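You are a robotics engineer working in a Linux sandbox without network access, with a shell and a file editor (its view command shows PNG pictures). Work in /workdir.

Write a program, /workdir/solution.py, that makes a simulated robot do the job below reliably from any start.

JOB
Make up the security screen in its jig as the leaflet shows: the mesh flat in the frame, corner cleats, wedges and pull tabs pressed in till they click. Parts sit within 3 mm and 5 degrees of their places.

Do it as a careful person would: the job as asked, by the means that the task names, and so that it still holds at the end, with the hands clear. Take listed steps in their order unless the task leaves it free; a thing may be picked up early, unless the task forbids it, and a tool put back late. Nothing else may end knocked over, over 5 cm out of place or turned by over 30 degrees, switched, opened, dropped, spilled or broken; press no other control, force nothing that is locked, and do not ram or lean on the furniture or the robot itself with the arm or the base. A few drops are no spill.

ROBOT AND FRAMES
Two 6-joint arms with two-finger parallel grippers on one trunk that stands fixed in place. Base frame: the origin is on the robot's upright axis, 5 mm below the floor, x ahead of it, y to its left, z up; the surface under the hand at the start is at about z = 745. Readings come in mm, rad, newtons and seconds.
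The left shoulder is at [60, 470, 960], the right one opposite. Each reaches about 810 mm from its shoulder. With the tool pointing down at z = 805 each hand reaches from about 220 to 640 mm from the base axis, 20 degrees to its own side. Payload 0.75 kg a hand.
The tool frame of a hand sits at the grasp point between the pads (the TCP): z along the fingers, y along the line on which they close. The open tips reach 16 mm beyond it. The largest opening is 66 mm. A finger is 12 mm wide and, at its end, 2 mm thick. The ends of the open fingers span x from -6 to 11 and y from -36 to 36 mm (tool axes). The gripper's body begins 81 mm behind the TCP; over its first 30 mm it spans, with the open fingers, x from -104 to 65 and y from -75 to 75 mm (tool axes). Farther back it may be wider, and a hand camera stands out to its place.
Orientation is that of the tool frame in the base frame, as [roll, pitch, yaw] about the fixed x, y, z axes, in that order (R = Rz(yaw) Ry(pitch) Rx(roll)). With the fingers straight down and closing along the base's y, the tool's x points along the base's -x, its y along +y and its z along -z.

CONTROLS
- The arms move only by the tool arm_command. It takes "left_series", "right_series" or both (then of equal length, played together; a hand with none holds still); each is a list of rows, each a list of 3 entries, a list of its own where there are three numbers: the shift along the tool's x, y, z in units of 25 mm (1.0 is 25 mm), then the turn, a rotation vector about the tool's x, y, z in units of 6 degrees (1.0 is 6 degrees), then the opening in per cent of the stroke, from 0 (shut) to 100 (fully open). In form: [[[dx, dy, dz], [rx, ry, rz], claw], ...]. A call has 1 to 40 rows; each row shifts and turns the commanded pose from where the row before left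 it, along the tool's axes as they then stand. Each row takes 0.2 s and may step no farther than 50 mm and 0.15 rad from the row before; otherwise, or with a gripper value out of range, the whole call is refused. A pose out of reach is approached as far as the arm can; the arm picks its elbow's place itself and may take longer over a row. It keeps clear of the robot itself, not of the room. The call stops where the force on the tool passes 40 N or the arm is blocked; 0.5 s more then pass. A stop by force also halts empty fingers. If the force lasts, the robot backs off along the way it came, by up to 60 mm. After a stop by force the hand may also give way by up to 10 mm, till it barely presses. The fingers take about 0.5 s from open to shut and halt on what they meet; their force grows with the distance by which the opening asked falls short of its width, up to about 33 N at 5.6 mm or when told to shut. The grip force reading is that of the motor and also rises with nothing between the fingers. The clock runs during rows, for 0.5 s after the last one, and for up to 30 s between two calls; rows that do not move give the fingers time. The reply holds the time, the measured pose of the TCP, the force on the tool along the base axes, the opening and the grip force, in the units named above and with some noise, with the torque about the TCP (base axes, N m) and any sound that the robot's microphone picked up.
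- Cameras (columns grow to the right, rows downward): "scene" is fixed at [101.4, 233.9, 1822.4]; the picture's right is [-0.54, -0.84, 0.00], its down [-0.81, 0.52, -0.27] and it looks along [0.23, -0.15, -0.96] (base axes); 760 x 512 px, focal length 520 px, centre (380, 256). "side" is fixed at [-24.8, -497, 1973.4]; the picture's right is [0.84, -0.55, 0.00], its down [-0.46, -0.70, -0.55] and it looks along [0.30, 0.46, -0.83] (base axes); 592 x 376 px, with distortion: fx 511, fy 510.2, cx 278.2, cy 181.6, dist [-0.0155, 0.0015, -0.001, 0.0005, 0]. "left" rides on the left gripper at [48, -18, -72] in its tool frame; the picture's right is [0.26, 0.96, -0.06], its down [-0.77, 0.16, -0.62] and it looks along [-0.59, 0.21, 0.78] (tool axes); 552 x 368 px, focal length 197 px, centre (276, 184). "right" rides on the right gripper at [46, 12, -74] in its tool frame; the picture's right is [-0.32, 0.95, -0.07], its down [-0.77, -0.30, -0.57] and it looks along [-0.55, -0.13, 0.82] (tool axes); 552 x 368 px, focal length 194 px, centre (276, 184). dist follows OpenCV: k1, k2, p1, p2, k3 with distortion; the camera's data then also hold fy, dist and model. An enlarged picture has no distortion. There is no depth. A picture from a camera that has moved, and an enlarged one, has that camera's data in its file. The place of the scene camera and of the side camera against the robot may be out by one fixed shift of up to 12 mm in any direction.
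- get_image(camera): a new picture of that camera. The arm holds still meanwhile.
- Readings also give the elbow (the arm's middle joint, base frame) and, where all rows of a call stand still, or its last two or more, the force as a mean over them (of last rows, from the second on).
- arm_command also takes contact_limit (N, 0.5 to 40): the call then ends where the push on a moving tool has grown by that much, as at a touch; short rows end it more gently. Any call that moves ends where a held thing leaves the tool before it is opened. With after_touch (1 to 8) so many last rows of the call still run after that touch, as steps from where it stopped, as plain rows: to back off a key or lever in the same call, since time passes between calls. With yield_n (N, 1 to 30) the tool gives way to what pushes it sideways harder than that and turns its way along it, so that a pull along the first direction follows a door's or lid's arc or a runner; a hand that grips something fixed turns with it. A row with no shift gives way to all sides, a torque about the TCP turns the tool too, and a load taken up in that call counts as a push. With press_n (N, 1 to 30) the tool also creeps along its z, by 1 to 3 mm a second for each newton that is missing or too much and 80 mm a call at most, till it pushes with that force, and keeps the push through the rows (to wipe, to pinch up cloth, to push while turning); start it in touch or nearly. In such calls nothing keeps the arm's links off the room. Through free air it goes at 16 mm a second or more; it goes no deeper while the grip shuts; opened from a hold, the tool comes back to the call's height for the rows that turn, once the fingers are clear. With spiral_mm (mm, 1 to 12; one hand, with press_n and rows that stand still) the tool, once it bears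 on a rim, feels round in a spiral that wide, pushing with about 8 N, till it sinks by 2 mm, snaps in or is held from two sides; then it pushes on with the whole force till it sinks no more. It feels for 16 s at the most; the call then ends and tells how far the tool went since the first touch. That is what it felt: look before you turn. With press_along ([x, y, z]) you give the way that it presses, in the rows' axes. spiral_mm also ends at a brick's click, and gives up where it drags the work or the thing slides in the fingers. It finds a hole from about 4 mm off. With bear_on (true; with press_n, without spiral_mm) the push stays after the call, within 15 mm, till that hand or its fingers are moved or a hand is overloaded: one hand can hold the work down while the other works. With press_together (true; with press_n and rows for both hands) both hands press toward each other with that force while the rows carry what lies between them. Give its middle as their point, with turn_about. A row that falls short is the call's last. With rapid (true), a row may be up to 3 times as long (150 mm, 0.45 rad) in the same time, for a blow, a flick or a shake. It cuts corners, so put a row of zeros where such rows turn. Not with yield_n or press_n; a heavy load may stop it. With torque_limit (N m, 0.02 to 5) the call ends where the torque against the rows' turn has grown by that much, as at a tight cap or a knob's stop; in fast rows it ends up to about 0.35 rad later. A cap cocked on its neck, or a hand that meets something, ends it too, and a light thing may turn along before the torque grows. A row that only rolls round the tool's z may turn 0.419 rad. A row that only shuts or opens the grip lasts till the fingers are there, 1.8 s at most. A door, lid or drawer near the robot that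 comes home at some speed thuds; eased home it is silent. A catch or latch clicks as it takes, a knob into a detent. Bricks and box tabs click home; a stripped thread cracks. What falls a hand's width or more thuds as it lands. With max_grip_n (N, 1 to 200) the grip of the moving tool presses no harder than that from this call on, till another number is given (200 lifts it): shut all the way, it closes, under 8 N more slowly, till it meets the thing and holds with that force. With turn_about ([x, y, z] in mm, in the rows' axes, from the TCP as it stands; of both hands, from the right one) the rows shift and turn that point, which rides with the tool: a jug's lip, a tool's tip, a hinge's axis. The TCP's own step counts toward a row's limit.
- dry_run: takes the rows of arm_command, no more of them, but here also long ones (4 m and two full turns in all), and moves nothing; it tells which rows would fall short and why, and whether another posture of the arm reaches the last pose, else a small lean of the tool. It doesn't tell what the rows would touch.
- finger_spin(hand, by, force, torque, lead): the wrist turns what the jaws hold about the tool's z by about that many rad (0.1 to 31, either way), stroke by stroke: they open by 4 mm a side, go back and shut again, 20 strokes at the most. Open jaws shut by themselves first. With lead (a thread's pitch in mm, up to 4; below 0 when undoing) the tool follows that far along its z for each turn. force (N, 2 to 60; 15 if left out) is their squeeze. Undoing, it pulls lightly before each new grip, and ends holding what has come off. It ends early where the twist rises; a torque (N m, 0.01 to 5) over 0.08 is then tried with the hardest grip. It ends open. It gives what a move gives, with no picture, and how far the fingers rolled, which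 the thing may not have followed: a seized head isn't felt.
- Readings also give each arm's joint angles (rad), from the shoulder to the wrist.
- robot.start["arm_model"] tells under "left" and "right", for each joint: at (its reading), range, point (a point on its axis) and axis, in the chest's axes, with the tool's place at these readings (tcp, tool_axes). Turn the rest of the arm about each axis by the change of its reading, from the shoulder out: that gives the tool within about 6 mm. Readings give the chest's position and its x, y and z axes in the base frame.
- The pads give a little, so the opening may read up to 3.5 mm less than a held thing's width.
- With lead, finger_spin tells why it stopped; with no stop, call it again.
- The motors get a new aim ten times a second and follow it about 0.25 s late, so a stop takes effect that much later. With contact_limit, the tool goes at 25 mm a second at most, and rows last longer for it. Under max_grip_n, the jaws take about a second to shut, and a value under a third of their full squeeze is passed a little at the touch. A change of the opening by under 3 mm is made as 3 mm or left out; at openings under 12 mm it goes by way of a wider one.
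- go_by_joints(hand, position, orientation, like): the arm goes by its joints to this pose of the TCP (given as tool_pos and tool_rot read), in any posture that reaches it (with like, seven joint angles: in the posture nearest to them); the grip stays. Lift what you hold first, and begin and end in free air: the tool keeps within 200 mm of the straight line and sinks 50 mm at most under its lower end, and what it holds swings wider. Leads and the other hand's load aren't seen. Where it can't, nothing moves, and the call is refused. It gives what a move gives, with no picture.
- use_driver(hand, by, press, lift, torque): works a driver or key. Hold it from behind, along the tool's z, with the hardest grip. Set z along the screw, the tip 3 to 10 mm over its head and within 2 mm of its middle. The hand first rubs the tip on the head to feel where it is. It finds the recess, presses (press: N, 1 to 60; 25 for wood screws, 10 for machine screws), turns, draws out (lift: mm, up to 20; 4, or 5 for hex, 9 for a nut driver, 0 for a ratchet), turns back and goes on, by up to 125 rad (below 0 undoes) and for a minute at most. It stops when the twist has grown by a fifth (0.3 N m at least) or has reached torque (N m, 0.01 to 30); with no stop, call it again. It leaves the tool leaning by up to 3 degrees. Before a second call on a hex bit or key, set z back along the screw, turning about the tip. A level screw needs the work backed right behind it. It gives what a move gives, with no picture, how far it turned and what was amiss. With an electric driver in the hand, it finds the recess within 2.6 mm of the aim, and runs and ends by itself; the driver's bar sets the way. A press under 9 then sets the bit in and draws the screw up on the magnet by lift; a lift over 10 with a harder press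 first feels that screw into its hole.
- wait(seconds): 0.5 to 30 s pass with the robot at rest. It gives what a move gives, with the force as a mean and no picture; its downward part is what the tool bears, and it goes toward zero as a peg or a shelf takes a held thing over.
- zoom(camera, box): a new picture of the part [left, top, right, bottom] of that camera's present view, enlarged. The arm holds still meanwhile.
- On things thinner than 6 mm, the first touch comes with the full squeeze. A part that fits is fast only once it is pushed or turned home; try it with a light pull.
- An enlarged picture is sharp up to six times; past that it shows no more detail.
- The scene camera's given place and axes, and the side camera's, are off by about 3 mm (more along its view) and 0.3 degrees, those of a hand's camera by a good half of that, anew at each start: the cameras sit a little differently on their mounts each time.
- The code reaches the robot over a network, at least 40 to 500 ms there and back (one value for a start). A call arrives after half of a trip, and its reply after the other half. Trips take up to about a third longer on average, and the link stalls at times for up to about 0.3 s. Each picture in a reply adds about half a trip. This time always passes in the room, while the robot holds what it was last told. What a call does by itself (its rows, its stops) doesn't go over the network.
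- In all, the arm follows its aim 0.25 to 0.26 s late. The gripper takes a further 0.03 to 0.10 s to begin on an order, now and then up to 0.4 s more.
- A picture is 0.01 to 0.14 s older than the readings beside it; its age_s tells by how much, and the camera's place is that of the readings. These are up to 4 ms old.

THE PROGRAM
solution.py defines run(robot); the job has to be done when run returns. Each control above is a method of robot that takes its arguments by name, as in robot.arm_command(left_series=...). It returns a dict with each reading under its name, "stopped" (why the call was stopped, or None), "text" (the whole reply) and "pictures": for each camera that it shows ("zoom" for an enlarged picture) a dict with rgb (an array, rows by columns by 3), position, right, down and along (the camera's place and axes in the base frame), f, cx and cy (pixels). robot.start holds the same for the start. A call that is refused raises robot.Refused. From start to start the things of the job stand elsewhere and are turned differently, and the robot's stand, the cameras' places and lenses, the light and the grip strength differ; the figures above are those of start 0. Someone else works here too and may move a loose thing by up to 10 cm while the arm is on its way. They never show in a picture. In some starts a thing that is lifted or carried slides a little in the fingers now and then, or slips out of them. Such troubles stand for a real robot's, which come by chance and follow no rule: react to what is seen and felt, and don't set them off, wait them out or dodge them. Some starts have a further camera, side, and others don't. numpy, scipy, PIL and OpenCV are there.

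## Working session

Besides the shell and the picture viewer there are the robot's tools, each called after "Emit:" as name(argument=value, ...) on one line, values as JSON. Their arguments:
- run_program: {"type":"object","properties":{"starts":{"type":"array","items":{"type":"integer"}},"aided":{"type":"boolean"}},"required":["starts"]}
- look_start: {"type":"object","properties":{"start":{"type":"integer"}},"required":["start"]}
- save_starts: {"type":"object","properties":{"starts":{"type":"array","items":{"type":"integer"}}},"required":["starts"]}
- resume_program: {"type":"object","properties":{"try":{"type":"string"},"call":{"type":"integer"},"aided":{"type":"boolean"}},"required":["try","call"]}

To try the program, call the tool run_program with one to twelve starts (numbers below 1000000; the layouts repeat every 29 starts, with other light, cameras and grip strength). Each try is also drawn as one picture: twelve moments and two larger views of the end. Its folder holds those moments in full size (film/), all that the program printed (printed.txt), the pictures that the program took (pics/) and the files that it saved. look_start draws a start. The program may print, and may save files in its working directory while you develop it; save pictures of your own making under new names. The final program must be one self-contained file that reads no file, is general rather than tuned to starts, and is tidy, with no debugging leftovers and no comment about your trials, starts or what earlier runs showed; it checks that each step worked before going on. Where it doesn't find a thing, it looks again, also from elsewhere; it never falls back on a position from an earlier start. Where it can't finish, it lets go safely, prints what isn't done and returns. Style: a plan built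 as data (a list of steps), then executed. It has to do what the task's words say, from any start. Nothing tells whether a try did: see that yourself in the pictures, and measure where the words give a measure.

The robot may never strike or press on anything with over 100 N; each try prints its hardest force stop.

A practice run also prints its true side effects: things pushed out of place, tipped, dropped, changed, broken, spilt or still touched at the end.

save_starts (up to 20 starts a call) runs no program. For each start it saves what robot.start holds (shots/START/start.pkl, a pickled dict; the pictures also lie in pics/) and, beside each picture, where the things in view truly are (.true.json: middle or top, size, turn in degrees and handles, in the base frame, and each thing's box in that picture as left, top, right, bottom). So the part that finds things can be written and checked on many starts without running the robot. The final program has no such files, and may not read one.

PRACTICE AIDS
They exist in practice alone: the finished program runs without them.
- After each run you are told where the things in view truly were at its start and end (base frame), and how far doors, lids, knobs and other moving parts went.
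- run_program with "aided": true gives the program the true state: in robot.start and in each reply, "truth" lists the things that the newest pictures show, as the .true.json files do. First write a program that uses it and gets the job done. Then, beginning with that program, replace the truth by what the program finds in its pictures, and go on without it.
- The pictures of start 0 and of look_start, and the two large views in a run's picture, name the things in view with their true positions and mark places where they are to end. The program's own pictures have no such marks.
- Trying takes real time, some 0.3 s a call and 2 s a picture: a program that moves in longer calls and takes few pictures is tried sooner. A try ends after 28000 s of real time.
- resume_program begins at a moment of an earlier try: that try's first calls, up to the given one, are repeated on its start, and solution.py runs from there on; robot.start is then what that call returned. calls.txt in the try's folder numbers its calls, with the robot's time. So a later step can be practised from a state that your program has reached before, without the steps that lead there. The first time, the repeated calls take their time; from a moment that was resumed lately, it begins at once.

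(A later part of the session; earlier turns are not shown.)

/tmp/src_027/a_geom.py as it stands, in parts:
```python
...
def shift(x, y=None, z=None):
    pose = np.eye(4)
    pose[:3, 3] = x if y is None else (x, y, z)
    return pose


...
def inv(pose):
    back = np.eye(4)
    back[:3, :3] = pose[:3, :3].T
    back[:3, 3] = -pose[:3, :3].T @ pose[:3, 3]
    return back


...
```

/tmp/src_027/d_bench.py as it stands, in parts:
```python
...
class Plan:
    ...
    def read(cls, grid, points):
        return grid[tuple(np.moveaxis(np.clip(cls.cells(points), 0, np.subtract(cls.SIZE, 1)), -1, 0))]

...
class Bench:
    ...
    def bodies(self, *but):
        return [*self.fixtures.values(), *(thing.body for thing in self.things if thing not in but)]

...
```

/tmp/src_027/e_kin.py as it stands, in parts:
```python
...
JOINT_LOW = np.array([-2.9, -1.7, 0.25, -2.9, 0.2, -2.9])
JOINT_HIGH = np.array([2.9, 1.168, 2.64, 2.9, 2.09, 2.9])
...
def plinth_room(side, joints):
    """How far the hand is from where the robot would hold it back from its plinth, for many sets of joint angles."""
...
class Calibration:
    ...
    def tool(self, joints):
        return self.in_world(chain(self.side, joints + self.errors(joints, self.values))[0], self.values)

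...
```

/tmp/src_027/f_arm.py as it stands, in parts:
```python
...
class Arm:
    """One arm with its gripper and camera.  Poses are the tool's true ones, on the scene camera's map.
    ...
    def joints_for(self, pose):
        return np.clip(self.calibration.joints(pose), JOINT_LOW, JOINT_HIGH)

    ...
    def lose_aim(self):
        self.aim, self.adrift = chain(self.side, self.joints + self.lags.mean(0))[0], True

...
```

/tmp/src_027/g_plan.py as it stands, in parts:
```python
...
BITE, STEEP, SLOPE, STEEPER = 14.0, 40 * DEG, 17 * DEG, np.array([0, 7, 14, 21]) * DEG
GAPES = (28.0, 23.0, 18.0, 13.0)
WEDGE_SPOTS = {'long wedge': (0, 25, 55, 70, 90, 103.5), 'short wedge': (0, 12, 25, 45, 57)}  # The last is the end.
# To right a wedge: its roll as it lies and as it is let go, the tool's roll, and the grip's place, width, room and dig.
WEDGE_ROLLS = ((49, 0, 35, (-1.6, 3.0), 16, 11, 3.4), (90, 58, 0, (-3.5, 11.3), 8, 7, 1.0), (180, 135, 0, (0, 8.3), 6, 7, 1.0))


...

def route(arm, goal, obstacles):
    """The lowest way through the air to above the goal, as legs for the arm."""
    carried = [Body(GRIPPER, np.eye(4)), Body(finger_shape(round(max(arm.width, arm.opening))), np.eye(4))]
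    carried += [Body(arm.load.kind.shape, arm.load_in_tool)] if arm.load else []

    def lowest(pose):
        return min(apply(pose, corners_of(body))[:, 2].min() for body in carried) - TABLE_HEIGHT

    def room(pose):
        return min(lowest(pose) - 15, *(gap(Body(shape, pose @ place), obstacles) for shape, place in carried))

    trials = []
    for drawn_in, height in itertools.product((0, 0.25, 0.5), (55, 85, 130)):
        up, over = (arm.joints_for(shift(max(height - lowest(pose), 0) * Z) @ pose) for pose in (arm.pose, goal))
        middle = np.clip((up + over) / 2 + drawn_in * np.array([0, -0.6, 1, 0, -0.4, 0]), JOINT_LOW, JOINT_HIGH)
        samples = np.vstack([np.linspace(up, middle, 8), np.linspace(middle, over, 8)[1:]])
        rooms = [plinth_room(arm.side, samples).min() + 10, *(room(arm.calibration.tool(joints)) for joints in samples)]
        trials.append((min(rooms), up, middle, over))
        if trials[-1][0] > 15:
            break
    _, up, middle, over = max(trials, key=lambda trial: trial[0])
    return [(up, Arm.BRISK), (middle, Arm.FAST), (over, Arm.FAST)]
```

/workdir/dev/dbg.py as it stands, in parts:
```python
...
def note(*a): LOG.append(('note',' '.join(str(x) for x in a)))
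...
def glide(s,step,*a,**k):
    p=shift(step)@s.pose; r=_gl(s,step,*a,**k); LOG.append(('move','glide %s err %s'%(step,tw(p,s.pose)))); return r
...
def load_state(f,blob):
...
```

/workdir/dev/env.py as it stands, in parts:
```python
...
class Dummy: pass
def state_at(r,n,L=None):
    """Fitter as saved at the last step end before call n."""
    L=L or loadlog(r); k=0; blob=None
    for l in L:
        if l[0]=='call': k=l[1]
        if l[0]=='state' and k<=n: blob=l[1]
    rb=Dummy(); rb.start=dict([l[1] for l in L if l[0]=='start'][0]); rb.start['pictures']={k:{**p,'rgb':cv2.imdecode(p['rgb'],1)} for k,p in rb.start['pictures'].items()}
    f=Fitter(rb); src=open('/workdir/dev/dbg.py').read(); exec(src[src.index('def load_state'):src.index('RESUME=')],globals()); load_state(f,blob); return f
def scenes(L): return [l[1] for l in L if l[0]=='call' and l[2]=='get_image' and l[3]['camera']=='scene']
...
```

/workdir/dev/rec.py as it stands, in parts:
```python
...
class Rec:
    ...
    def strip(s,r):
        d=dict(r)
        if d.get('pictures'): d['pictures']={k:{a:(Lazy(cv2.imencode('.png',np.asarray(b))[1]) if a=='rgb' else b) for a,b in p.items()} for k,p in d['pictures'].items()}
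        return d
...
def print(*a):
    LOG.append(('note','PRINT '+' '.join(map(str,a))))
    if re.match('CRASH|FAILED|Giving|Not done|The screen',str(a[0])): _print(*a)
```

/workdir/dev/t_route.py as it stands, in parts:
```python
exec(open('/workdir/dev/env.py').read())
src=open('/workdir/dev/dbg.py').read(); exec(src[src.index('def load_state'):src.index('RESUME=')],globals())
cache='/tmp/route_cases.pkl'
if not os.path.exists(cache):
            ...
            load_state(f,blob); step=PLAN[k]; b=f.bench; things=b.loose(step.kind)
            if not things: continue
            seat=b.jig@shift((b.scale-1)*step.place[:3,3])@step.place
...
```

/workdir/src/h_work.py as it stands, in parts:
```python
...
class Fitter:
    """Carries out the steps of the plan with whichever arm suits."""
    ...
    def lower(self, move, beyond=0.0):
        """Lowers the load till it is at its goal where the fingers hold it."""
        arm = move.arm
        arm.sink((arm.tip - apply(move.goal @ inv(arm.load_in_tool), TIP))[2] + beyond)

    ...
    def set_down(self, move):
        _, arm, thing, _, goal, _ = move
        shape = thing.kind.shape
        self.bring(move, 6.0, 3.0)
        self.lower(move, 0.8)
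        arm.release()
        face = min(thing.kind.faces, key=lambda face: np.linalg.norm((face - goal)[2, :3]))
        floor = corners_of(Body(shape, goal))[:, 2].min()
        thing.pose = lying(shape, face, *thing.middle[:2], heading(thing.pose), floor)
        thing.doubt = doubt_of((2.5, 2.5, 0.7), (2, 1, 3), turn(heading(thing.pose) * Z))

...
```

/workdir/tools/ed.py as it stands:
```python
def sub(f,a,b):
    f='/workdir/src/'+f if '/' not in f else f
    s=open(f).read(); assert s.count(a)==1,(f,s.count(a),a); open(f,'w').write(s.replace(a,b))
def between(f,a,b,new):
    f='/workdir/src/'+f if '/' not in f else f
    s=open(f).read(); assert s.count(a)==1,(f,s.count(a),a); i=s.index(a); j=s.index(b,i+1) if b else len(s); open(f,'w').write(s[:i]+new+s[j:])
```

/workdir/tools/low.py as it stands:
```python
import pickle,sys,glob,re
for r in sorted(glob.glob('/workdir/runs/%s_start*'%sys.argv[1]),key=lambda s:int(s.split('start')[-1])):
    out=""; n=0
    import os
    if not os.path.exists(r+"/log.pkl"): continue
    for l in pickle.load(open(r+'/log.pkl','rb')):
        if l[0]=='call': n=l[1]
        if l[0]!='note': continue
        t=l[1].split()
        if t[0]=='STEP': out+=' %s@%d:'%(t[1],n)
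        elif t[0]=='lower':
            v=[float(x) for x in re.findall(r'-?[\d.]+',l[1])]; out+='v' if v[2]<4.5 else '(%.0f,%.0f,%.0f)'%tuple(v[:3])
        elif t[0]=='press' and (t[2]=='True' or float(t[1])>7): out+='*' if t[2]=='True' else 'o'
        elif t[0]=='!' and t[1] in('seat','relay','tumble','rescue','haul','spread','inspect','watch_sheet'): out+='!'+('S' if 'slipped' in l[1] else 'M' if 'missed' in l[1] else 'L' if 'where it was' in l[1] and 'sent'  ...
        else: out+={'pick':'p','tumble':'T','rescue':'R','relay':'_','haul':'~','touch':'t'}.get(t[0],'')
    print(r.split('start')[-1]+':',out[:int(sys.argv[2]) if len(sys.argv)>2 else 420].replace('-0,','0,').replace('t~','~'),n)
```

```bash
cd /workdir && sed -n '1,75p;195,275p' src/d_bench.py
```

```text
# ---------------------------------------------------------------- what lies on the bench

# faces: the ways a part can lie, the usual ones first; tint: the weights of log colour that make it stand out.
Kind = namedtuple('Kind', 'name shape outline count symmetric tint faces rare_faces')
YELLOWISH, GREENISH, LIGHT, DIM = (1.0, 0.3, -0.9), (-1.3, 1.4, -0.25), (0.3, 0.3, 0.3), (-0.35, -0.2, -0.05)
TABLE_HEIGHT = 742.0
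CERTAIN, SURE, LIKELY = 1.3, 1.05, 0.75
UNDRAWN = {'board': 1.0, 'mesh': 0.62}  # These don't look like their drawings, so their likeness is taken for granted.
HALF_TURN = turn(np.pi * Z)


def rolled(*angles):
    return [turn(angle * DEG * X) for angle in angles]


def trapezium(length, width, mitre=0.0):
    x, y = length / 2, width / 2
    return np.array([(-x, -y), (x, -y), (x - mitre, y), (mitre - x, y), (-x, -y)])


def part_kinds(scale):
    """The kinds of loose things, the large ones first."""
    angle = np.array([(-24, -24), (24, -24), (24, -9), (-9, -9), (-9, 24), (-24, 24), (-24, -24)])
    flat, toppled, anyhow = (rolled(0), []), (rolled(0), rolled(180, 90, -90)), (rolled(0, 49, 90, 180), [])
    rows = (('board', board_solids(), trapezium(140, 156), 1, True, YELLOWISH, *flat),
            ('mesh', mesh_solids(), trapezium(178, 118), 1, True, DIM, *flat),
            ('long bar', bar_solids(FRAME_LONG, False), trapezium(239, 36, 36), 2, False, GREENISH, *toppled),
            ('short bar', bar_solids(FRAME_SHORT, True), trapezium(179, 36, 36), 2, False, GREENISH, *toppled),
            ('long wedge', wedge_solids(103.5, 92), trapezium(207, 16), 2, True, DIM, *anyhow),
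            ('short wedge', wedge_solids(57, 56.4), trapezium(114, 16), 2, True, DIM, *anyhow),
            ('cleat', cleat_solids(), angle, 4, False, LIGHT, *toppled),
            ('tab', tab_solids(), trapezium(28, 28), 2, True, DIM, rolled(90, 0), []))
    return {name: Kind(name, Shape(solids, scale), outline * scale, *rest) for name, solids, outline, *rest in rows}


class Thing:
    """A loose thing, with the covariance of its pose about its middle and how well its model fitted the picture."""

    def __init__(self, kind, pose, doubt, merit=SURE):
        self.kind, self.pose, self.doubt, self.merit = kind, pose, doubt, merit
        self.clicked = self.seated = self.unclear = self.handled = False

    @property
    def body(self):
        return Body(self.kind.shape, self.pose)

    @property
    def middle(self):
        return apply(self.pose, self.kind.shape.middle)


def corners_of(body):
    return apply(body.pose, body.shape.corners)


def lying(shape, face, x, y, yaw, floor):
    """The pose of a shape that lies on the given face, with its middle above (x, y)."""
    pose = turn(yaw * Z) @ face @ shift(-shape.middle)
    return shift(x, y, floor - apply(pose, shape.corners)[:, 2].min()) @ pose


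class Plan:
    """A picture as seen from straight above, for finding outlines."""
    STEP, CORNER, SIZE = 2.5, np.array([100.0, -800.0]), (340, 640)
    PLACES = np.moveaxis(np.indices(SIZE), 0, -1) * STEP + CORNER

    def __init__(self, view, beyond_table):
        self.view, self.height = view, TABLE_HEIGHT + 10
        pixels = view.project(np.dstack([self.PLACES, np.full(self.SIZE, self.height)]))[0]
        tones = cv2.GaussianBlur(np.log(sample(view.rgb, pixels) + 20), (0, 0), 0.9)
        reach = np.min([np.linalg.norm(self.PLACES - point[:2], axis=2) for point in SHOULDERS.values()], 0)
        self.shown = view.shows(pixels) & ~beyond_table
        self.free = self.shown & (reach < 780) & (np.abs(self.PLACES - (600, 30)) < (405, 660)).all(2)
        self.contrast = cv2.morphologyEx(tones, cv2.MORPH_GRADIENT, np.ones((3, 3))).max(2)
        self.even = self.free & (self.contrast < 0.12)
                   and np.abs(place[:2, 3]).max() < 80 * self.scale for place in places)

    def lose(self, thing):
        self.things.remove(thing)
        self.lost.append(thing)

    def times_lost(self, thing):
        return sum(other.kind is thing.kind and np.linalg.norm(other.middle - thing.middle) < 10 for other in self.lost)

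    def prepared(self, view, kind, point):
        return view.woven(point) if kind.name == 'mesh' else view

    def look(self):
        self.overview = View(self.robot.get_image(camera='scene')['pictures']['scene'])
        return Plan(self.overview, self.beyond_table)

    def close_up(self, point, radius):
        view = self.overview
        pixel, depth = view.project(point)
        half = view.size * np.clip(view.focal * (radius + 15) / depth / view.size[1], 1 / 12, 1 / 2)
        pixel = np.clip(pixel, half, view.size - half)
        box = np.clip(np.r_[pixel - half, pixel + half], 0, np.tile(view.size, 2))
        return View(self.robot.zoom(camera='scene', box=box.tolist())['pictures']['zoom'])

    def find_jig(self):
        """Finds the jig, whose apparent size gives the size of all parts, and the leaflet behind it."""
        plan, trials = self.look(), []
        for scale in (0.94, 0.98, 1.02, 1.06):
            trials.append((*plan.outlines(trapezium(280, 220) * scale, YELLOWISH, 1, (0, np.pi))[0], scale))
        _, place, yaw, scale = max(trials, key=lambda trial: trial[0])
        pose = shift(*place, TABLE_HEIGHT + PLATE * scale) @ turn((yaw - np.pi) * Z)
        view = self.close_up(pose[:3, 3], 185)
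        eye = view.pose[:3, 3]
        for size in (5.0, 1.0):
            ray = np.r_[unit(pose[:3, 3] - eye), 0, 0, 0] * 5 * size
            doubt = doubt_of(size, (0.02, 0.02, 0.3 * size)) + np.outer(ray, ray)
            found = match([(view, [])], [Body(Shape(jig_solids(), scale), pose)], pose[:3, 3], doubt)
            pose = found.motion @ pose
            ratio = (eye[2] - TABLE_HEIGHT) / (eye[2] - pose[2, 3] + PLATE * scale)
            pose[:3, 3], scale = eye + ratio * (pose[:3, 3] - eye), scale * ratio
        if found.share < 0.35:
            raise Trouble('the jig is not to be seen')
        self.scale, self.kinds, self.beyond_table = scale, part_kinds(scale), plan.beyond_table()
        self.fixtures['jig'] = Body(Shape(jig_solids(), scale), pose)

        behind = (plan.PLACES - pose[:2, 3]) @ pose[:2, :2]
        where = (np.abs(behind[..., 0]) < 250) & (behind[..., 1] > 110) & (behind[..., 1] < 330)
        lower_edge = [(x, 0) for x in (-215, -100, 0, 100, 215)]
        score, place, yaw = plan.outlines(lower_edge, LIGHT, 1, (-120 * DEG, -60 * DEG), where)[0]
        if score > 0.2:
            self.fixtures['leaflet'] = Body(Shape(leaflet_solids()), shift(*place, TABLE_HEIGHT) @ turn(yaw * Z))

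    def floor_under(self, points, *but):
        return heights_under(points, self.bodies(*but), TABLE_HEIGHT)

    def free_places(self, thing, face):
        """Poses in which the thing could lie firmly on the table or on the work, and how awkward they are."""
        shape, jig = thing.kind.shape, self.fixtures['jig']
        worktop, work, heights = Plan.area(self.footprints), Plan.area(corners_of(jig)), np.full(Plan.SIZE, TABLE_HEIGHT)
        heights[work] = self.floor_under(Plan.PLACES[work], thing)
        for body in self.bodies(thing, *(other for other in self.things if other.seated)):
            if body is not jig:
                heights[Plan.area(corners_of(body))] = np.inf
        explained = cv2.dilate(np.uint8(work | Plan.area(corners_of(thing.body))), np.ones((13, 13)))
        strange = cv2.dilate(np.uint8(self.latest.contrast > 0.2) * (1 - explained), np.ones((7, 7)))
        points = shape.points[np.argsort(shape.rank)[:60]]
        spread = apply(lying(shape, face, 0, 0, 0, 0), points)[:, :2]
        ends = np.c_[spread > 0.4 * spread.max(0), spread < 0.4 * spread.min(0)]
        found = []
        for level in (0, PLATE, PLATE + STOP_HEIGHT, PLATE + BAR_HEIGHT):
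            floor = TABLE_HEIGHT + level * self.scale
            room = cv2.distanceTransform(np.uint8(heights < floor + 1), cv2.DIST_L2, 3) * Plan.STEP * worktop
            middles = Plan.PLACES[::6, ::6][((room > 10) & (work | (level == 0)))[::6, ::6]]
            poses = np.array([lying(shape, face, 0, 0, yaw * DEG, floor) for yaw in range(0, 360, 10)])
            poses = (np.array([shift(x, y, 0) for x, y in middles]).reshape(-1, 1, 4, 4) @ poses).reshape(-1, 4, 4)
            outline = points @ poses[:, :2, :3].transpose(0, 2, 1) + poses[:, None, :2, 3]
            least, borne = Plan.read(room, outline).min(1), Plan.read(heights, outline) > floor - 1
            hidden = (level > 0) * (0.5 + 9 * thing.unclear) + 3 * (level > PLATE + STOP_HEIGHT and thing.kind.tint == DIM)
            costs = (np.linalg.norm(poses[:, :2, 3] - self.jig[:2, 3], axis=1) / 1500 + hidden
                     + 2 * np.maximum(1 - least / 40, 0) ** 2 + 0.8 * (1 - borne.mean(1))
                     + 6 * Plan.read(strange, outline).any(1))
```

```bash
cd /workdir && sed -i "s/            if not things: continue/            if not things: continue\n            b.latest=Dummy(); b.latest.contrast=np.zeros(Plan.SIZE)/" dev/t_route.py && time python3 dev/t_route.py; sed -n '76,100p' src/d_bench.py; grep -n -A16 'def beyond_table' src/d_bench.py
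```

```text
147 1 seat gap 13 top 92 tilt 0 inward 0 0.1s
147 5 seat gap 15 top 113 tilt 12 inward 0 0.0s
150 2 seat gap 22 top 137 tilt 50 inward 65 0.2s
151 1 seat gap -2 top 138 tilt 58 inward 0 0.3s
153 1 seat gap 13 top 148 tilt 1 inward 0 0.2s
153 13 relay gap 30 top 145 tilt 90 inward 50 0.1s
154 13 relay gap 30 top 145 tilt 88 inward 62 0.1s
157 9 seat gap -1 top 150 tilt 36 inward 0 0.3s
157 13 relay gap 30 top 145 tilt 89 inward 62 0.1s
187 [[ 16.  28.  30.]
 [ 62.  67. 144.]
 [  0.   3.  89.]
 [  0.   0.   0.]]
        self.cast = np.median(tones[self.even], axis=0) if self.even.any() else np.zeros(3, np.float32)
        self.tones, self.ground = tones - self.cast, np.full(self.SIZE, -0.08, np.float32)
        self.change, self.changed = np.zeros(self.SIZE, np.float32), np.zeros(self.SIZE, bool)
        self.murky = np.zeros(self.SIZE, bool)  # Where dark parts show only as a change.

    @classmethod
    def cells(cls, points):
        return np.round((points[..., :2] - cls.CORNER) / cls.STEP).astype(np.int32)

    @classmethod
    def area(cls, points):
        """The cells within the hull of the points."""
        mask = np.zeros(cls.SIZE, np.uint8)
        return cv2.fillConvexPoly(mask, cv2.convexHull(cls.cells(points)[:, ::-1]), 1).astype(bool)

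    @classmethod
    def read(cls, grid, points):
        return grid[tuple(np.moveaxis(np.clip(cls.cells(points), 0, np.subtract(cls.SIZE, 1)), -1, 0))]

    def lifted(self, place, height):
        """Where a thing that shows at this place of the plan really is, if it is that high."""
        eye = self.view.pose[:3, 3]
        return eye[:2] + (place - eye[:2]) * (eye[2] - height) / (eye[2] - self.height)

    def beyond_table(self):
100:    def beyond_table(self):
101-        """The cells outside the hull of the even patches that have the table's colour."""
102-        count, labels = cv2.connectedComponents(cv2.erode(np.uint8(self.even), np.ones((7, 7))))
103-        grey = [k for k in range(1, count) if np.ptp(np.median(self.tones[labels == k], axis=0)) < 0.18]
104-        return self.free & ~self.area(self.PLACES[cv2.dilate(np.uint8(np.isin(labels, grey)), np.ones((11, 11))) > 0])
105-
106-    def compare(self, earlier):
107-        """Marks the cells around which things look otherwise than in an earlier plan."""
108-        change = self.tones - earlier.tones
109-        change -= np.median(change[self.free], axis=0)
110-        self.change = np.abs(change - cv2.blur(np.clip(change, -0.05, 0.05), (61, 61))).mean(2)
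111-        self.changed = cv2.blur(np.float32(self.change > 0.08), (11, 11)) > 0.1
112-
113-    def cover(self, body, but=False):
114-        """Rules out what the body hides."""
115-        eye, corners = self.view.pose[:3, 3], corners_of(body)
116-        stretch = (eye[2] - self.height) / np.maximum(eye[2] - corners[:, 2:], 20)
real	5m50.218s
user	5m43.718s
sys	0m4.418s
```

```bash
cd /workdir && python3 - <<'E'
exec(open('tools/ed.py').read())
sub('src/g_plan.py','''    for drawn_in, height in itertools.product((0, 0.25, 0.5), (55, 85, 130)):
''','''    arches = ((55, 0), (85, 0), (55, 0.15), (130, 0), (85, 0.22), (130, 0.3))  # The wrist's turn may dip a load midway.
    for drawn_in, (height, hump) in itertools.product((0, 0.25, 0.5), arches):
''')
sub('src/g_plan.py','''        middle = np.clip((up + over) / 2 + drawn_in * np.array([0, -0.6, 1, 0, -0.4, 0]), JOINT_LOW, JOINT_HIGH)
''','''        bends = (0, -0.6 * drawn_in - hump, drawn_in, 0, -0.4 * drawn_in, 0)
        middle = np.clip((up + over) / 2 + bends, JOINT_LOW, JOINT_HIGH)
''')
E
time python3 dev/t_route.py; python3 tools/low.py 028 700 | sed -e 's/@[0-9]*//g'
```

```text
120 10 seat gap 22 top 185 tilt 56 inward 0 0.1s
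127 1 seat gap 14 top 138 tilt 37 inward 0 0.1s
145 1 seat gap 22 top 299 tilt 48 inward 0 0.1s
147 1 seat gap 13 top 92 tilt 0 inward 0 0.0s
147 5 seat gap 15 top 113 tilt 12 inward 0 0.0s
151 1 seat gap 26 top 198 tilt 70 inward 0 0.1s
153 1 seat gap 15 top 324 tilt 17 inward 0 0.1s
153 13 relay gap 21 top 89 tilt 90 inward 52 0.1s
154 13 relay gap 30 top 145 tilt 88 inward 62 0.1s
157 13 relay gap 30 top 81 tilt 89 inward 65 0.1s
159 10 tumble gap 15 top 120 tilt 45 inward 0 0.1s
187 [[ 16.  27.  30.]
 [ 62.  67. 141.]
 [  0.   3.  89.]
 [  0.   0.   0.]]
145:  0:pv 1:pv 2:pv 3:pv 4:p!Sp(-1,1,8)v* 5:pvot* 6:pvot* 7:p(1,1,5)* 8:~ 9:p!StvRpv_pv* 10:pv* 11:p(1,1,6)* 12:pv_pvot* 13:pv_pv_!Mpv* 14:pv_pv_pv* 1014
146:  0:pvpv 1:pv 2:pv 3:~pv_p!S~pv 4:pvot* 5:~pv_pvotot* 6:pvot* 7:pv* 8:~~~ 9:p!StvRpv_pvot* 10:pv* 11:p(1,1,5)ot* 12:pv_pv* 13:p!Spv_pv* 14:pv_pv_pv* 1105
147:  0:pv 1:pv 2:pv 3:pv_pv 4:p!Spv* 5:pvot* 6:p(0,0,7)ot* 7:pv* 8:~~~~~~~~~~~~~~~~~ 9:pv_pvot* 10:pvot* 11:p!StvRpv* 12:pv* 13:pv_pv* 14:pv_pv* 1042
148:  0:pv 1:pv 2:pv 3:pv 4:pv* 5:pvot* 6:pvotot* 7:pv* 8:~~~~ 9:p!StvRpv* 10:pv_p(1,0,5)ot* 11:p(0,1,6)* 12:pv_pv* 13:p!Spv_pv* 14:pv_p!pv* 895
150:  0:pv_pv 1:pv 2:pvvvpv 3:pv_pv 4:pvot* 5:pv* 6:pv* 7:pv* 8:~~~ 9:pvot* 10:pvot* 11:p(-1,-1,5)!St!St(0,0,8)Rpv(1,1,5)v* 12:pv* 13:p!Spv_pv* 14:!Lt!M 1227
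151:  0:!Spv 1:pv 2:~pv 3:pv_pv 4:pv* 5:pv_pvot* 6:pv_pvot* 7:pvot* 8:~~~~ 9:pv_pvot* 10:pvotot* 11:p!StvRpv* 12:pv!KpvT!!Mpv_pvot* 13:p!Spv_pv_pv* 14:pv_pv_pv* 1138
153:  0:pvpv 1:pv 2:pv 3:pv_pv 4:p!Sp(-2,1,8)(-1,2,8)* 5:pv_pvot* 6:pvot* 7:p(0,0,6)* 8:~~ 9:p!StvRpv_pv* 10:pv* 11:pv 12:pvTpv 13:pv_pv* 14:pv_pv* 909
154:  0:pv 1:pv 2:pv 3:pv 4:pv* 5:pv_pvot* 6:pvot* 7:pvot* 8:~~ 9:p!Spv_pvot* 10:!vpv* 11:pv* 12:pv_pv* 13:p!Spv_p!vpv* 14:t!Mt!M!Lt!M!Lt!M!Lt!Mt!M!Lt!M!Lt!M!Lt!M!Lt!Mt!M!Lt!Mt!Mt!M!Lt!M!Lt!Mt!Mt!Mt!Mt!M 1701
155:  0:pv_pv 1:pv 2:pvto 3:~pv_pvto 4:!Lpvot* 5:pv* 6:pvot* 7:p(0,0,5)* 8:~~~ 9:p!SpvototvRpv* 10:pvopvo!MtvRpvot* 11:pv* 12:pvotototvR!pv_pvot* 13:p!St!M!Mpv_pv_pv* 14:!M!Mpv_pv_pv* 1502
157:  0:pv 1:pv 2:pv 3:pv_pv 4:p!Spvot* 5:pv* 6:pvot* 7:p(0,1,8)(0,0,6)* 8:~~~~ 9:p!S!vpvTpvTpv_pvot* 10:pv_!pvTpv* 11:p!S!tvRpv* 12:pvTpv* 13:pv_pv* 14:pv_pv_p(-2,-1,8)(-2,-1,8)(0,-1,10)(-1,0,8)* 1080
158:  0:pv 1:pv 2:pv 3:pv_pv 4:p!Sp(-1,1,5)(-1,0,11)vot* 5:pvot* 6:pvot* 7:pvot* 8:~~~ 9:p!StvRp!Sp!StvRpvTpvTpvTpvTpvTpvTpvTpvTpvTpvTpvTpvTpvTpv_pv* 10:pv_pv 11:pv* 12:pv_!pvot* 13:!Mpv_pv_!Mpv* 14:pv_pv_p(1,-2,8)(1,-1,9)v* 1629
159:  0:pv_pv 1:!Mpvto 2:pv 3:pv_pv 4:p!Spvot* 5:pv* 6:pv* 7:p(0,0,6)* 8:~~~~ 9:p!StvRpv 10:pvT!KpvTpv* 11:pvot* 12:p(-2,-4,7)* 13:pv_pv_p(2,-1,9)v* 14:pv_pv_p(-1,0,7)ov* 1055
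real	0m19.960s
user	0m19.769s
sys	0m0.148s
```

```bash
cd /workdir && python3 - <<'E'
exec(open('tools/ed.py').read())
s=open('src/g_plan.py').read()
i=s.index("    trials = []\n    arches")
s=s[:i]+'''    trials = []
    for rank, (height, hump, drawn_in) in enumerate(ARCHES):
        up, over = (arm.joints_for(shift(max(height - lowest(pose), 0) * Z) @ pose) for pose in (arm.pose, goal))
        bends = (0, -0.6 * drawn_in - hump, drawn_in, 0, -0.4 * drawn_in, 0)
        middle = np.clip((up + over) / 2 + bends, JOINT_LOW, JOINT_HIGH)
        samples = np.vstack([np.linspace(up, middle, 8), np.linspace(middle, over, 8)[1:]])
        least = min(plinth_room(arm.side, samples).min() + 10, *(room(arm.calibration.tool(joints)) for joints in samples))
        trials.append((min(least, 15) - 0.4 * rank, up, middle, over))
        if least > 15:
            break
    _, up, middle, over = max(trials, key=lambda trial: trial[0])
    return [(up, Arm.BRISK), (middle, Arm.FAST), (over, Arm.FAST)]
'''
s=s.replace('''GAPES = (28.0, 23.0, 18.0, 13.0)
''','''GAPES = (28.0, 23.0, 18.0, 13.0)
# Ways through the air, the plainest first: the height at the ends, and how far the arm is raised and folded midway.
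ARCHES = ((55, 0, 0), (85, 0, 0), (55, 0.15, 0), (130, 0, 0), (55, 0, 0.25), (85, 0, 0.25), (130, 0, 0.25),
          (85, 0.22, 0), (55, 0, 0.5), (85, 0, 0.5), (130, 0, 0.5), (85, 0.22, 0.25), (130, 0.3, 0))
''')
open('src/g_plan.py','w').write(s)
E
python3 dev/t_route.py; python3 - <<'E'
import pickle,numpy as np,re
for r in ('028_start158','028_start157','028_start159','028_start153','028_start151'):
    L=pickle.load(open('/workdir/runs/%s/log.pkl'%r,'rb')); seq=[]
    for l in L:
        if l[0]=='call' and isinstance(l[4],dict) and 'tumble' in l[5] and l[2]=='arm_command':
            d=l[4]; side='left' if 'left_series' in l[3] else 'right'; p=np.array(d[side+'_tool_pos']); w=[t for t in d.get('truth',[]) if 'mesh wedge' in t['name']]
            what=l[5][l[5].index('tumble')+1:]; what=[x for x in what if x not in('new','send','follow')]
            if w and what[0] in('lower','grip','glide','release') or 'lift' in what:
                t=min(w,key=lambda t:np.linalg.norm(t['centre']-p)); seq.append('%s t%d w%.0f z%d'%(what[0][:3],t['tilt'],d[side+'_grip_width'],t['foot_top_z'][1]-t['foot_top_z'][0])); n=l[1]
        if l[0]=='note' and l[1].strip().startswith('tumble'): print(r[9:],n,re.sub(' +',' ',l[1][l[1].index('at'):l[1].index('to')]),'|',' '.join(seq)); seq=[]
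E
```

```text
120 10 seat gap 22 top 185 tilt 56 inward 0 0.1s
127 1 seat gap 14 top 138 tilt 37 inward 0 0.1s
145 1 seat gap 22 top 299 tilt 48 inward 0 0.3s
147 1 seat gap 13 top 92 tilt 0 inward 0 0.0s
147 5 seat gap 15 top 113 tilt 12 inward 0 0.0s
151 1 seat gap 26 top 198 tilt 70 inward 0 0.2s
153 1 seat gap 15 top 324 tilt 17 inward 0 0.3s
153 13 relay gap 21 top 89 tilt 90 inward 52 0.1s
154 13 relay gap 30 top 145 tilt 88 inward 62 0.1s
157 13 relay gap 30 top 100 tilt 89 inward 72 0.1s
159 10 tumble gap 15 top 120 tilt 45 inward 0 0.1s
187 [[ 16.  27.  30.]
 [ 62.  67. 138.]
 [  0.   3.  89.]
 [  0.   0.   0.]]
158 769 at [0. 0. 6.9] z [ 0. -0.]  | low t135 w5 z24 low t135 w5 z22 gli t180 w8 z15 rel t180 w21 z15 rel t180 w21 z15
158 803 at [0. 0. 6.9] z [ 0. -0.]  | low t135 w5 z24 low t135 w5 z22
158 832 at [0. 0. 6.9] z [ 0. -0.]  | low t135 w5 z23 gri t167 w11 z19 gli t180 w7 z15 rel t180 w21 z15 rel t180 w21 z15
158 858 at [0. 0. 6.9] z [ 0. -0.]  | low t135 w5 z23 low t135 w5 z22 gri t165 w11 z19
158 886 at [0. 0. 6.9] z [ 0. -0.]  | low t135 w5 z22 gri t154 w8 z21
158 914 at [0. 0. 6.9] z [ 0. -0.]  | low t136 w5 z23
158 942 at [0. 0. 6.9] z [ 0. -0.]  | low t136 w5 z23 gri t180 w8 z15
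158 969 at [0. 0. 6.9] z [ 0. -0.]  | low t136 w5 z23 gri t180 w8 z15 gli t180 w8 z15 rel t180 w21 z15 rel t180 w21 z15
158 993 at [0. 0. 6.9] z [ 0. -0.]  | low t135 w5 z22 gri t143 w8 z22 gli t180 w8 z15 rel t180 w21 z15 rel t180 w21 z15
158 1021 at [0. 0. 6.9] z [ 0. -0.]  | low t135 w5 z24 low t135 w5 z22 gri t163 w11 z19 gli t173 w7 z17 rel t180 w21 z15 rel t180 w21 z15
158 1043 at [0. 0. 6.9] z [ 0. -0.]  | low t136 w5 z23
158 1071 at [0. 0. 6.9] z [ 0. -0.]  | low t136 w5 z23 gri t142 w8 z22 gli t90 w8 z16 rel t90 w21 z16 rel t90 w21 z16
158 1094 at [ 0. 3.4 11.4] z [ 0. -90.]  | low t56 w7 z22 low t56 w7 z22 low t56 w7 z22 gri t49 w11 z23 gli t49 w11 z23 rel t49 w21 z23 rel t49 w21 z23
157 556 at [0. 0. 6.] z [-10. -0.]  | low t135 w5 z23 gri t160 w11 z20 gli t159 w11 z21 rel t103 w21 z20 rel t90 w21 z17
157 579 at [ 0. 3.4 11.4] z [ 0. -90.]  | low t57 w7 z23 gri t49 w11 z23 gli t49 w11 z23 rel t49 w21 z23 rel t49 w21 z23
157 711 at [ 0. 4.3 11.4] z [ 10. -80.]  | low t58 w7 z23 gri t49 w11 z23 gli t49 w11 z23 rel t49 w21 z23 rel t49 w21 z23
157 866 at [ 0. 3.4 11.4] z [ 0. -90.]  | low t59 w7 z23 gri t49 w10 z23 gli t49 w10 z23 rel t49 w21 z23 rel t49 w21 z23
159 656 at [0. 0. 7.] z [ 0. -0.]  | low t134 w5 z23 gri t134 w8 z23 gli t90 w8 z17 rel t90 w21 z17 rel t90 w21 z17
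159 693 at [ 0. 3.4 11.5] z [ 0. -90.]  | low t57 w7 z23 gri t49 w11 z23 gli t49 w11 z23 rel t49 w20 z23 rel t49 w21 z23
153 748 at [ 0. 3.4 11.5] z [ 0. -90.]  | low t55 w8 z25 low t55 w8 z25 low t55 w8 z25 gri t49 w11 z23 gli t49 w12 z23 rel t49 w21 z23 rel t49 w21 z23
151 869 at [0. 0. 6.3] z [-10. -0.]  | low t136 w5 z25 low t136 w5 z24 gri t180 w11 z16 low t135 w5 z24 gri t139 w9 z24 gli t90 w8 z17 rel t90 w21 z17 rel t90 w21 z17
```

```bash
cd /workdir && cat > /tmp/t.py <<'E'
exec(open('/workdir/dev/env.py').read())
src=open('/workdir/dev/dbg.py').read(); exec(src[src.index('def load_state'):src.index('RESUME=')],globals())
s=open('/workdir/src/g_plan.py').read(); s=s[s.index('def route'):].replace("        if least > 15:","        print(ARCHES[rank],round(plinth_room(arm.side,samples).min()+10),np.array([room(arm.calibration.tool(j)) for j in samples]).astype(int))\n        if least > 15:"); exec(s)
st,C=pickle.load(open('/tmp/route_cases.pkl','rb')); rb=Dummy(); rb.start=st; f=Fitter(rb)
for r,k,blob,a,t,pose,grip,goal,w,manner in C:
    if (r[9:],k) not in (('145',1),('153',1)): continue
    load_state(f,blob); arm=f.arms[a]; thing=f.bench.things[t]; arm.joints=arm.joints_for(shift(33*Z)@pose@grip); arm.load,arm.load_in_tool,arm.width,arm.opening=thing,inv(grip),w,0
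    print(r,arm.joints,arm.joints_for(goal@grip),thing.middle,f.bench.fixtures['leaflet'].pose[:3,3]); route(arm,shift(35*Z)@goal@grip,f.bench.bodies(thing))
E
python3 /tmp/t.py; grep -n -B1 -A5 '^GRIPPER\|def leaflet_solids' src/b_shape.py; grep -E '^147 s8' runs/028_start147/notes.txt | grep -v touch | sed -e 's/  */ /g' | cut -c8-100
```

```text
028_start145 [-0.23  1.03  0.8   0.31  1.15  1.9 ] [-0.75  0.59  1.78 -0.49  0.5  -2.01] [676.19 388.06 749.  ] [612.5 -22.5 742. ]
(55, 0, 0) 147 [ 11  -8 -22 -28 -28 -26 -26 -28 -26 -18  -7   6  14  26  30]
(85, 0, 0) 155 [ 14  -5 -15 -16 -15 -12  -7   0   4  11  22  30  30  30  30]
(55, 0.15, 0) 147 [ 11  -8 -17 -16  -9   3  14  28  30  30  30  29  30  30  30]
(130, 0, 0) 175 [20  7  3  1  4  8 13 21 27 30 30 30 30 30 30]
(55, 0, 0.25) 147 [ 11  -7 -18 -17 -11 -11 -18 -20 -19 -13  -3   8  17  27  30]
(85, 0, 0.25) 155 [14 -3 -7 -3  2  9 11  8  4 11 20 30 30 30 30]
(130, 0, 0.25) 175 [20 10  9 12 18 21 30 30 30 30 30 30 30 30 30]
(85, 0.22, 0) 155 [14 -1  0  2 12 28 30 30 30 30 30 30 30 30 30]
(55, 0, 0.5) 147 [ 11  -4 -10  -2   3  -6 -12 -14 -14  -9  -1  10  20  28  30]
(85, 0, 0.5) 155 [14 -1  1  7 16 22 15 11 10 12 25 30 30 30 30]
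(130, 0, 0.5) 175 [20 12 15 20 30 30 30 30 30 30 30 30 30 30 30]
(85, 0.22, 0.25) 155 [14  1  6 13 25 30 30 30 30 30 30 30 30 30 30]
(130, 0.3, 0) 175 [20 16 20 28 30 30 30 30 30 30 30 30 30 30 30]
028_start153 [ 0.15  1.05  0.8  -0.39  1.08 -1.82] [-0.71  0.79  1.39 -0.33  0.64 -2.22] [701.2  456.96 749.28] [727.5  67.5 742. ]
(55, 0, 0) 216 [ 28   0 -18 -19  -2  15  27  26  26  26  26  27  30  30  30]
(85, 0, 0) 226 [27  0 -8 -4 11 30 30 30 30 30 30 30 30 30 30]
(55, 0.15, 0) 216 [ 28   0 -13  -5  16  30  30  30  30  30  30  30  30  30  30]
(130, 0, 0) 241 [30  9  5 17 30 30 30 30 30 30 30 30 30 30 30]
(55, 0, 0.25) 216 [ 28   1 -13  -8  12  30  30  30  30  30  30  30  30  30  30]
(85, 0, 0.25) 226 [27  1 -3  5 26 30 30 30 30 30 30 30 30 30 30]
(130, 0, 0.25) 241 [30 11 11 22 30 30 30 30 30 30 30 30 30 30 30]
(85, 0.22, 0) 226 [27  0  0 17 30 30 30 30 30 30 30 30 30 30 30]
(55, 0, 0.5) 216 [28  2 -7  3 28 30 30 30 30 30 30 30 30 30 30]
(85, 0, 0.5) 226 [27  1  2 16 30 30 30 30 30 30 30 30 30 30 30]
(130, 0, 0.5) 241 [30 12 15 30 30 30 30 30 30 30 30 30 30 30 30]
(85, 0.22, 0.25) 226 [27  0  5 25 30 30 30 30 30 30 30 30 30 30 30]
(130, 0.3, 0) 241 [30 16 21 30 30 30 30 30 30 30 30 30 30 30 30]
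199-
200:GRIPPER = Shape([block((-104, 65), (-75, 75), (-111, -81), BLACK), block((-60, 60), (-60, 60), (-230, -111), BLACK),
201-                 block((28, 68), (-42, 42), (-81, -60), BLACK)])
202-
203-
204-def trunk_solids():
205-    """The robot's plinth, and the room that each arm keeps free round its own foot."""
--
210-
211:def leaflet_solids():
212-    """Origin under the middle of the lower edge; it leans back along y."""
213-    return [Solid([[(x, 0, 0), (x, 155, 270), (x, 220, 0)] for x in (-225, 225)], WHITE)]
214-
215-
360 STEP 8 mesh
362 survey m1.3[ 618 -221 769]
365 inspect [-311.2 -108.7 1.3 -0.4 0. 21.7]
387 spread right cost 6.1 at [ 8. 49.3 1. ] z [ 35. -55.] off [0. 0. 1.3 0. 0. 0. ] click Fal
389 watch_sheet [-12. -14.2 1.3 -0. -0. -7.1] [27.2 1.3]
402 haul left cost 0.0 at [29.9 20. 2.9] z [10. 0.] to [476.5 72.9 768. ]
404 watch_sheet [-11. -14.1 1.3 -0. -0. -7. ] [27. 1.3]
415 haul left cost 0.0 at [-50. -20. 2.] z [0. 0.] to [476.8 71.7 768. ]
417 watch_sheet [-11.2 -10.7 1.3 -0. -0. -6.4] [22.5 1.3]
429 haul left cost 0.0 at [29.9 20. 2.9] z [10. 0.] to [478. 72.2 768. ]
431 watch_sheet [-12.2 -10.3 1.3 -0. -0. -6.5] [22.4 1.3]
443 haul left cost 0.0 at [-50. -20. 2.] z [0. 0.] to [473.2 68.5 768. ]
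445 watch_sheet [-11.3 -9.3 1.3 -0. -0. -6.3] [21. 1.3]
457 haul left cost 0.0 at [29.9 20. 2.9] z [10. 0.] to [477.2 74.1 768. ]
459 watch_sheet [-11.2 -8.2 1.3 -0. -0. -6.4] [20.1 1.3]
473 haul left cost 0.0 at [-50. -20. 2.] z [0. 0.] to [463.3 56.2 768. ]
475 watch_sheet [-9.8 -8.3 1.3 -0. -0. -6.6] [20.3 1.3]
492 haul left cost 0.0 at [29.9 20. 2.9] z [10. 0.] to [476.6 73.2 768. ]
494 watch_sheet [-6.7 -2.3 1.3 -0. -0. -8.3] [16.7 1.3]
509 haul left cost 0.0 at [29.9 20. 2.9] z [10. 0.] to [476.2 73.4 768. ]
509 PRINT mesh: the mesh does not drop into its recess
513 survey m1.7[476 73 768]
514 watch_sheet [-5.8 -0.8 1.3 -0. -0. -6.8] [13.4 1.3]
526 haul left cost 0.0 at [29.9 20. 2.9] z [10. 0.] to [476.4 73. 768. ]
528 watch_sheet [-6.6 -1.7 1.3 -0. -0. -6. ] [13.4 1.3]
539 haul left cost 0.0 at [-50. -20. 2.] z [0. 0.] to [475.8 71.6 768. ]
541 watch_sheet [ 2.8 -4. 1.3 -0. -0. -5.8] [13.3 1.3]
555 haul left cost 0.0 at [-25. 20. 2.] z [0. 0.] to [477.5 76.9 768. ]
557 watch_sheet [-3.1 -1.1 1.3 -0. -0. -4.9] [9.7 1.3]
569 haul left cost 0.0 at [25.9 24.8 2.9] z [ 2. 10.] to [476.6 72.2 768. ]
571 watch_sheet [ 3.3 3.1 1.3 -0. -0. -3.9] [9.9 1.3]
582 haul left cost 0.0 at [50.8 24.6 3.7] z [ 3. 20.] to [472.6 75.1 768. ]
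584 watch_sheet [-11.2 -2.2 1.3 -0. -0. -4.1] [15.7 1.3]
596 haul left cost 0.0 at [29.9 20. 2.9] z [10. 0.] to [475.9 73. 768. ]
598 watch_sheet [ 1.7 2.4 1.3 -0. -0. -1.3] [4.9 1.3]
609 haul left cost 0.0 at [-25. -20. 2.] z [0. 0.] to [473.2 76.3 768. ]
611 watch_sheet [-4.4 -0.6 1.3 -0. -0. -0. ] [4.3 1.3]
623 haul left cost 0.0 at [-50. -20. 2.] z [0. 0.] to [475.7 71.8 768. ]
623 PRINT mesh: the mesh does not drop into its recess
627 survey m1.7[476 72 768]
628 watch_sheet [ 0.8 0.9 1.3 -0. -0. 0.1] [1.1 1.3]
640 haul left cost 0.0 at [-25. -20. 2.] z [0. 0.] to [473.4 75.8 768. ]
642 watch_sheet [-0.9 -0.7 1.3 -0. -0. 0. ] [0.9 1.3]
```

```bash
cd /workdir && python3 - <<'E'
exec(open('tools/ed.py').read())
s=open('src/g_plan.py').read()
i=s.index("# Ways through the air, the plainest"); j=s.index("WEDGE_SPOTS =")
s=s[:i]+'''# Ways through the air, the plainest first: the height at the ends, how far the arm is raised and folded midway,
# and the share by which the waist and the wrist put off their turning.
ARCHES = ((55, 0, 0, 0), (85, 0, 0, 0), (55, 0.15, 0, 0), (130, 0, 0, 0), (55, 0, 0.25, 0), (85, 0, 0.25, 0),
          (130, 0, 0.25, 0), (85, 0, 0, 0.4), (85, 0, 0.25, 0.4), (85, 0.22, 0, 0), (55, 0, 0.5, 0), (85, 0, 0.5, 0),
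          (130, 0, 0.5, 0), (85, 0.22, 0.25, 0), (130, 0.3, 0, 0))
'''+s[j:]
s=s.replace("(height, hump, drawn_in) in","(height, hump, fold, late) in").replace("bends = (0, -0.6 * drawn_in - hump, drawn_in, 0, -0.4 * drawn_in, 0)","bends = late * (up - over) * (1, 0, 0, 1, 0, 1) + (0, -0.6 * fold - hump, fold, 0, -0.4 * fold, 0)")
open('src/g_plan.py','w').write(s)
sub('src/g_plan.py',"(180, 135, 0, (0, 8.3), 6, 7, 1.0)","(180, 130, 0, (0, 8.3), 6, 7, 1.0)")
sub('src/h_work.py','''        self.lower(move, 0.8)
        arm.load = None
        arm.grip(arm.width + 3.5)
        arm.glide(22 * np.cross(Z, goal[:3, 0]), 3.0)
''','''        self.lower(move, 2.0)
        arm.load, way = None, np.cross(Z, goal[:3, 0])
        arm.glide(4 * way - 2 * Z, 3.0)
        arm.grip(arm.width + 3.5)
        arm.glide(20 * way, 3.0)
''')
E
python3 dev/t_route.py
cat > dev/mid.py <<'E'
def init(f,robot):
    _init(f,robot); n=0
    for l in pickle.load(open('/workdir/runs/%s/log.pkl'%MID[0],'rb')):
        if l[0]=='call': n=l[1]
        if l[0]=='state' and n<=MID[1]: blob=l[1]
    load_state(f,blob); f.skip=sum(t.seated for t in f.bench.things); robot.n=MID[1]; f.parked=set(); f.calibrated=set(f.arms)
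    for a in f.arms: a.note(robot.start); a.lose_aim()
Fitter.__init__=init
E
echo "MID=('028_start158',773); LAST=9" > /tmp/p.py; grep -E '^158 s9 7[3-8]' runs/028_start158/notes.txt | grep -v watch | cut -c1-120; sed -n '770,778p' runs/028_start158/calls.txt | cut -c1-100; python3 tools/build.py dev/dbg.py dev/mid.py /tmp/p.py dev/rec.py
```

```text
120 10 seat gap 22 top 185 tilt 56 inward 0 0.1s
127 1 seat gap 14 top 138 tilt 37 inward 0 0.1s
145 1 seat gap 22 top 299 tilt 48 inward 0 0.3s
147 1 seat gap 13 top 92 tilt 0 inward 0 0.0s
147 5 seat gap 15 top 113 tilt 12 inward 0 0.0s
151 1 seat gap 26 top 198 tilt 70 inward 0 0.3s
153 1 seat gap 15 top 324 tilt 17 inward 0 0.3s
153 13 relay gap 21 top 89 tilt 90 inward 52 0.1s
154 13 relay gap 30 top 145 tilt 88 inward 62 0.1s
157 13 relay gap 30 top 100 tilt 89 inward 72 0.1s
159 10 tumble gap 15 top 120 tilt 45 inward 0 0.1s
187 [[ 16.  27.  30.]
 [ 62.  67. 138.]
 [  0.   3.  89.]
 [  0.   0.   0.]]
158 s9 730 lower [ 0.2 -0.8  0.6 -0.4 -0.   0.1]
158 s9 748 survey lw1.9[318 126 749]/48 lw1.8[ 485 -186  750]/179
158 s9 748 rescue right cost 5.2 at [ 0.  -0.9  0.9] z [ 0. -8.] to [ 490.1 -187.2  750.4]
158 s9 758 pick w 5.0 in hand [-1.   0.3  1.2 -0.9  2.1 -0.5]
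158 s9 765 lower [-1.5  0.7  0.5 -0.7 -0.3 -0.1]
158 s9 784 survey lw1.9[318 126 749]/48 lw1.8[ 473 -199  750]/179
158 s9 784 tumble right cost 4.4 at [0.  0.  6.9] z [ 0. -0.] to [ 475.3 -200.4  760. ]
770 1323.6 s arm_command
771 1323.7 s get_image
772 1324.3 s zoom
773 1326.4 s zoom
774 1328.0 s zoom
775 1329.8 s zoom
776 1331.4 s zoom
777 1332.9 s zoom
778 1334.6 s zoom
2473 lines
```

```bash
cd /workdir && sed -i 's/(1, 0, 0, 1, 0, 1) + (0, -0.6/(1, -1, -1, 0, -1, 0) + (0, -0.6/; s/(85, 0, 0, 0.4), (85, 0, 0.25, 0.4)/(85, 0, 0, 0.3), (85, 0, 0.25, 0.3)/; s/and the share by which the waist and the wrist put off their turning/and by what share it reaches out or in earlier than it swings round/' src/g_plan.py && python3 dev/t_route.py; echo "MID=('028_start158',770); LAST=9" > /tmp/p.py; python3 tools/build.py dev/dbg.py dev/mid.py /tmp/p.py dev/rec.py
cat > tools/tumbles.py <<'E'
import pickle,numpy as np,re,sys,glob
for r in sorted(glob.glob('/workdir/runs/%s_start*/log.pkl'%sys.argv[1])):
    L=pickle.load(open(r,'rb')); seq=[]
    for l in L:
        if l[0]=='call' and isinstance(l[4],dict) and 'tumble' in l[5] and l[2]=='arm_command':
            d=l[4]; side='left' if 'left_series' in l[3] else 'right'; p=np.array(d[side+'_tool_pos']); w=[t for t in d.get('truth',[]) if 'mesh wedge' in t['name']]
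            what=l[5][l[5].index('tumble')+1:]; what=[x for x in what if x not in('new','send','follow')]
            if w and what[0] in('lower','grip','glide','release'):
                t=min(w,key=lambda t:np.linalg.norm(t['centre']-p)); seq.append('%s t%d w%.0f F%.0f'%(what[0][:3],t['tilt'],d[side+'_grip_width'],d[side+'_force'][2])); n=l[1]
        if l[0]=='note' and l[1].strip().startswith('survey'): last=l[1]
        if l[0]=='note' and l[1].strip().startswith('tumble'): print(r.split('start')[1][:3],n,' '.join(seq),'|',re.sub(' +',' ',last)); seq=[]
E
```

```text
120 10 seat gap 22 top 185 tilt 56 inward 0 0.1s
127 1 seat gap 14 top 138 tilt 37 inward 0 0.1s
145 1 seat gap 22 top 299 tilt 48 inward 0 0.3s
147 1 seat gap 13 top 92 tilt 0 inward 0 0.0s
147 5 seat gap 15 top 113 tilt 12 inward 0 0.0s
151 1 seat gap 26 top 198 tilt 70 inward 0 0.3s
153 1 seat gap 15 top 324 tilt 17 inward 0 0.3s
153 13 relay gap 21 top 89 tilt 90 inward 52 0.1s
154 13 relay gap 30 top 145 tilt 88 inward 62 0.1s
157 13 relay gap 30 top 100 tilt 89 inward 72 0.1s
159 10 tumble gap 15 top 120 tilt 45 inward 0 0.1s
187 [[ 16.  27.  30.]
 [ 62.  67. 138.]
 [  0.   3.  89.]
 [  0.   0.   0.]]
2473 lines
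```

Emit:
resume_program(try="028_start158", call=770, aided=true)

```text
start 158: the program ran to its end; ended at 1324 s after 0 calls; force stops 2, the hardest at 43 N; side effects: none; picture: runs/029_start158/film.png
truly, at the start (base frame, mm): long frame bar middle [511.0, 313.0, 750.0], turned -89.0 degrees; short frame bar middle [617.0, 254.0, 750.0], turned -69.0 degrees; long frame bar middle [438.0, 332.0, 750.0], turned -86.0 degrees; short frame bar middle [381.0, 292.0, 750.0], turned -84.0 degrees; steel mesh sheet middle [601.0, -311.0, 768.0], turned -70.0 degrees; corner cleat middle [309.0, 463.0, 751.0], turned 97.0 degrees; long mesh wedge middle [461.0, -313.0, 760.0], turned -86.0 degrees; corner cleat middle [623.0, -141.0, 751.0], turned -43.0 degrees; short mesh wedge middle [354.0, -170.0, 751.0], turned -70.0 degrees; pull tab middle [299.0, -177.0, 750.0], turned -80.0 degrees; corner cleat middle [306.0, 224.0, 751.0], turned 109.0 degrees; long mesh wedge middle [418.0, -316.0, 760.0], turned -86.0 degrees; corner cleat middle [293.0, 100.0, 751.0], turned 171.0 degrees; short mesh wedge middle [293.0, -328.0, 751.0], turned -93.0 degrees; pull tab middle [324.0, -16.0, 750.0], turned -135.0 degrees; wedge board middle [396.0, -317.0, 751.0], turned -86.0 degrees
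truly, at the end (base frame, mm): long frame bar middle [425.0, 6.0, 762.0], turned -86.0 degrees; short frame bar middle [507.0, -95.0, 762.0], turned 4.0 degrees; long frame bar middle [574.0, 17.0, 762.0], turned 94.0 degrees; short frame bar middle [493.0, 117.0, 762.0], turned -176.0 degrees; steel mesh sheet middle [500.0, 11.0, 768.0], turned -86.0 degrees; corner cleat middle [438.0, -93.0, 770.0], turned -86.0 degrees; long mesh wedge middle [329.0, 130.0, 749.0], turned -110.0 degrees; corner cleat middle [574.0, -84.0, 770.0], turned 4.0 degrees; short mesh wedge middle [354.0, -170.0, 751.0], turned -70.0 degrees; pull tab middle [299.0, -177.0, 750.0], turned -80.0 degrees; corner cleat middle [425.0, 106.0, 770.0], turned -176.0 degrees; long mesh wedge middle [485.0, -195.0, 751.0], turned -11.0 degrees; corner cleat middle [561.0, 115.0, 770.0], turned 94.0 degrees; short mesh wedge middle [293.0, -328.0, 751.0], turned -93.0 degrees; pull tab middle [324.0, -16.0, 750.0], turned -135.0 degrees; pull handle box middle [394.0, -943.0, 756.0], turned -88.0 degrees
CRASH  line 1825, in __init__
    self.bench, self.arms = Bench(robot), [Arm(robot, side) for side in SHOULDERS]
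                                           ~~~^^^^^^^^^^^^^
  File "solution.py", line 1197, in __init__
    self.calibration = Calibration(side, inv(self.aim) @ View(robot.start['pictures'][side]).told)
                                                              ~~~~~~~~~~~~~~~~~~~~~~~^^^^^^
KeyError: 'left'
```

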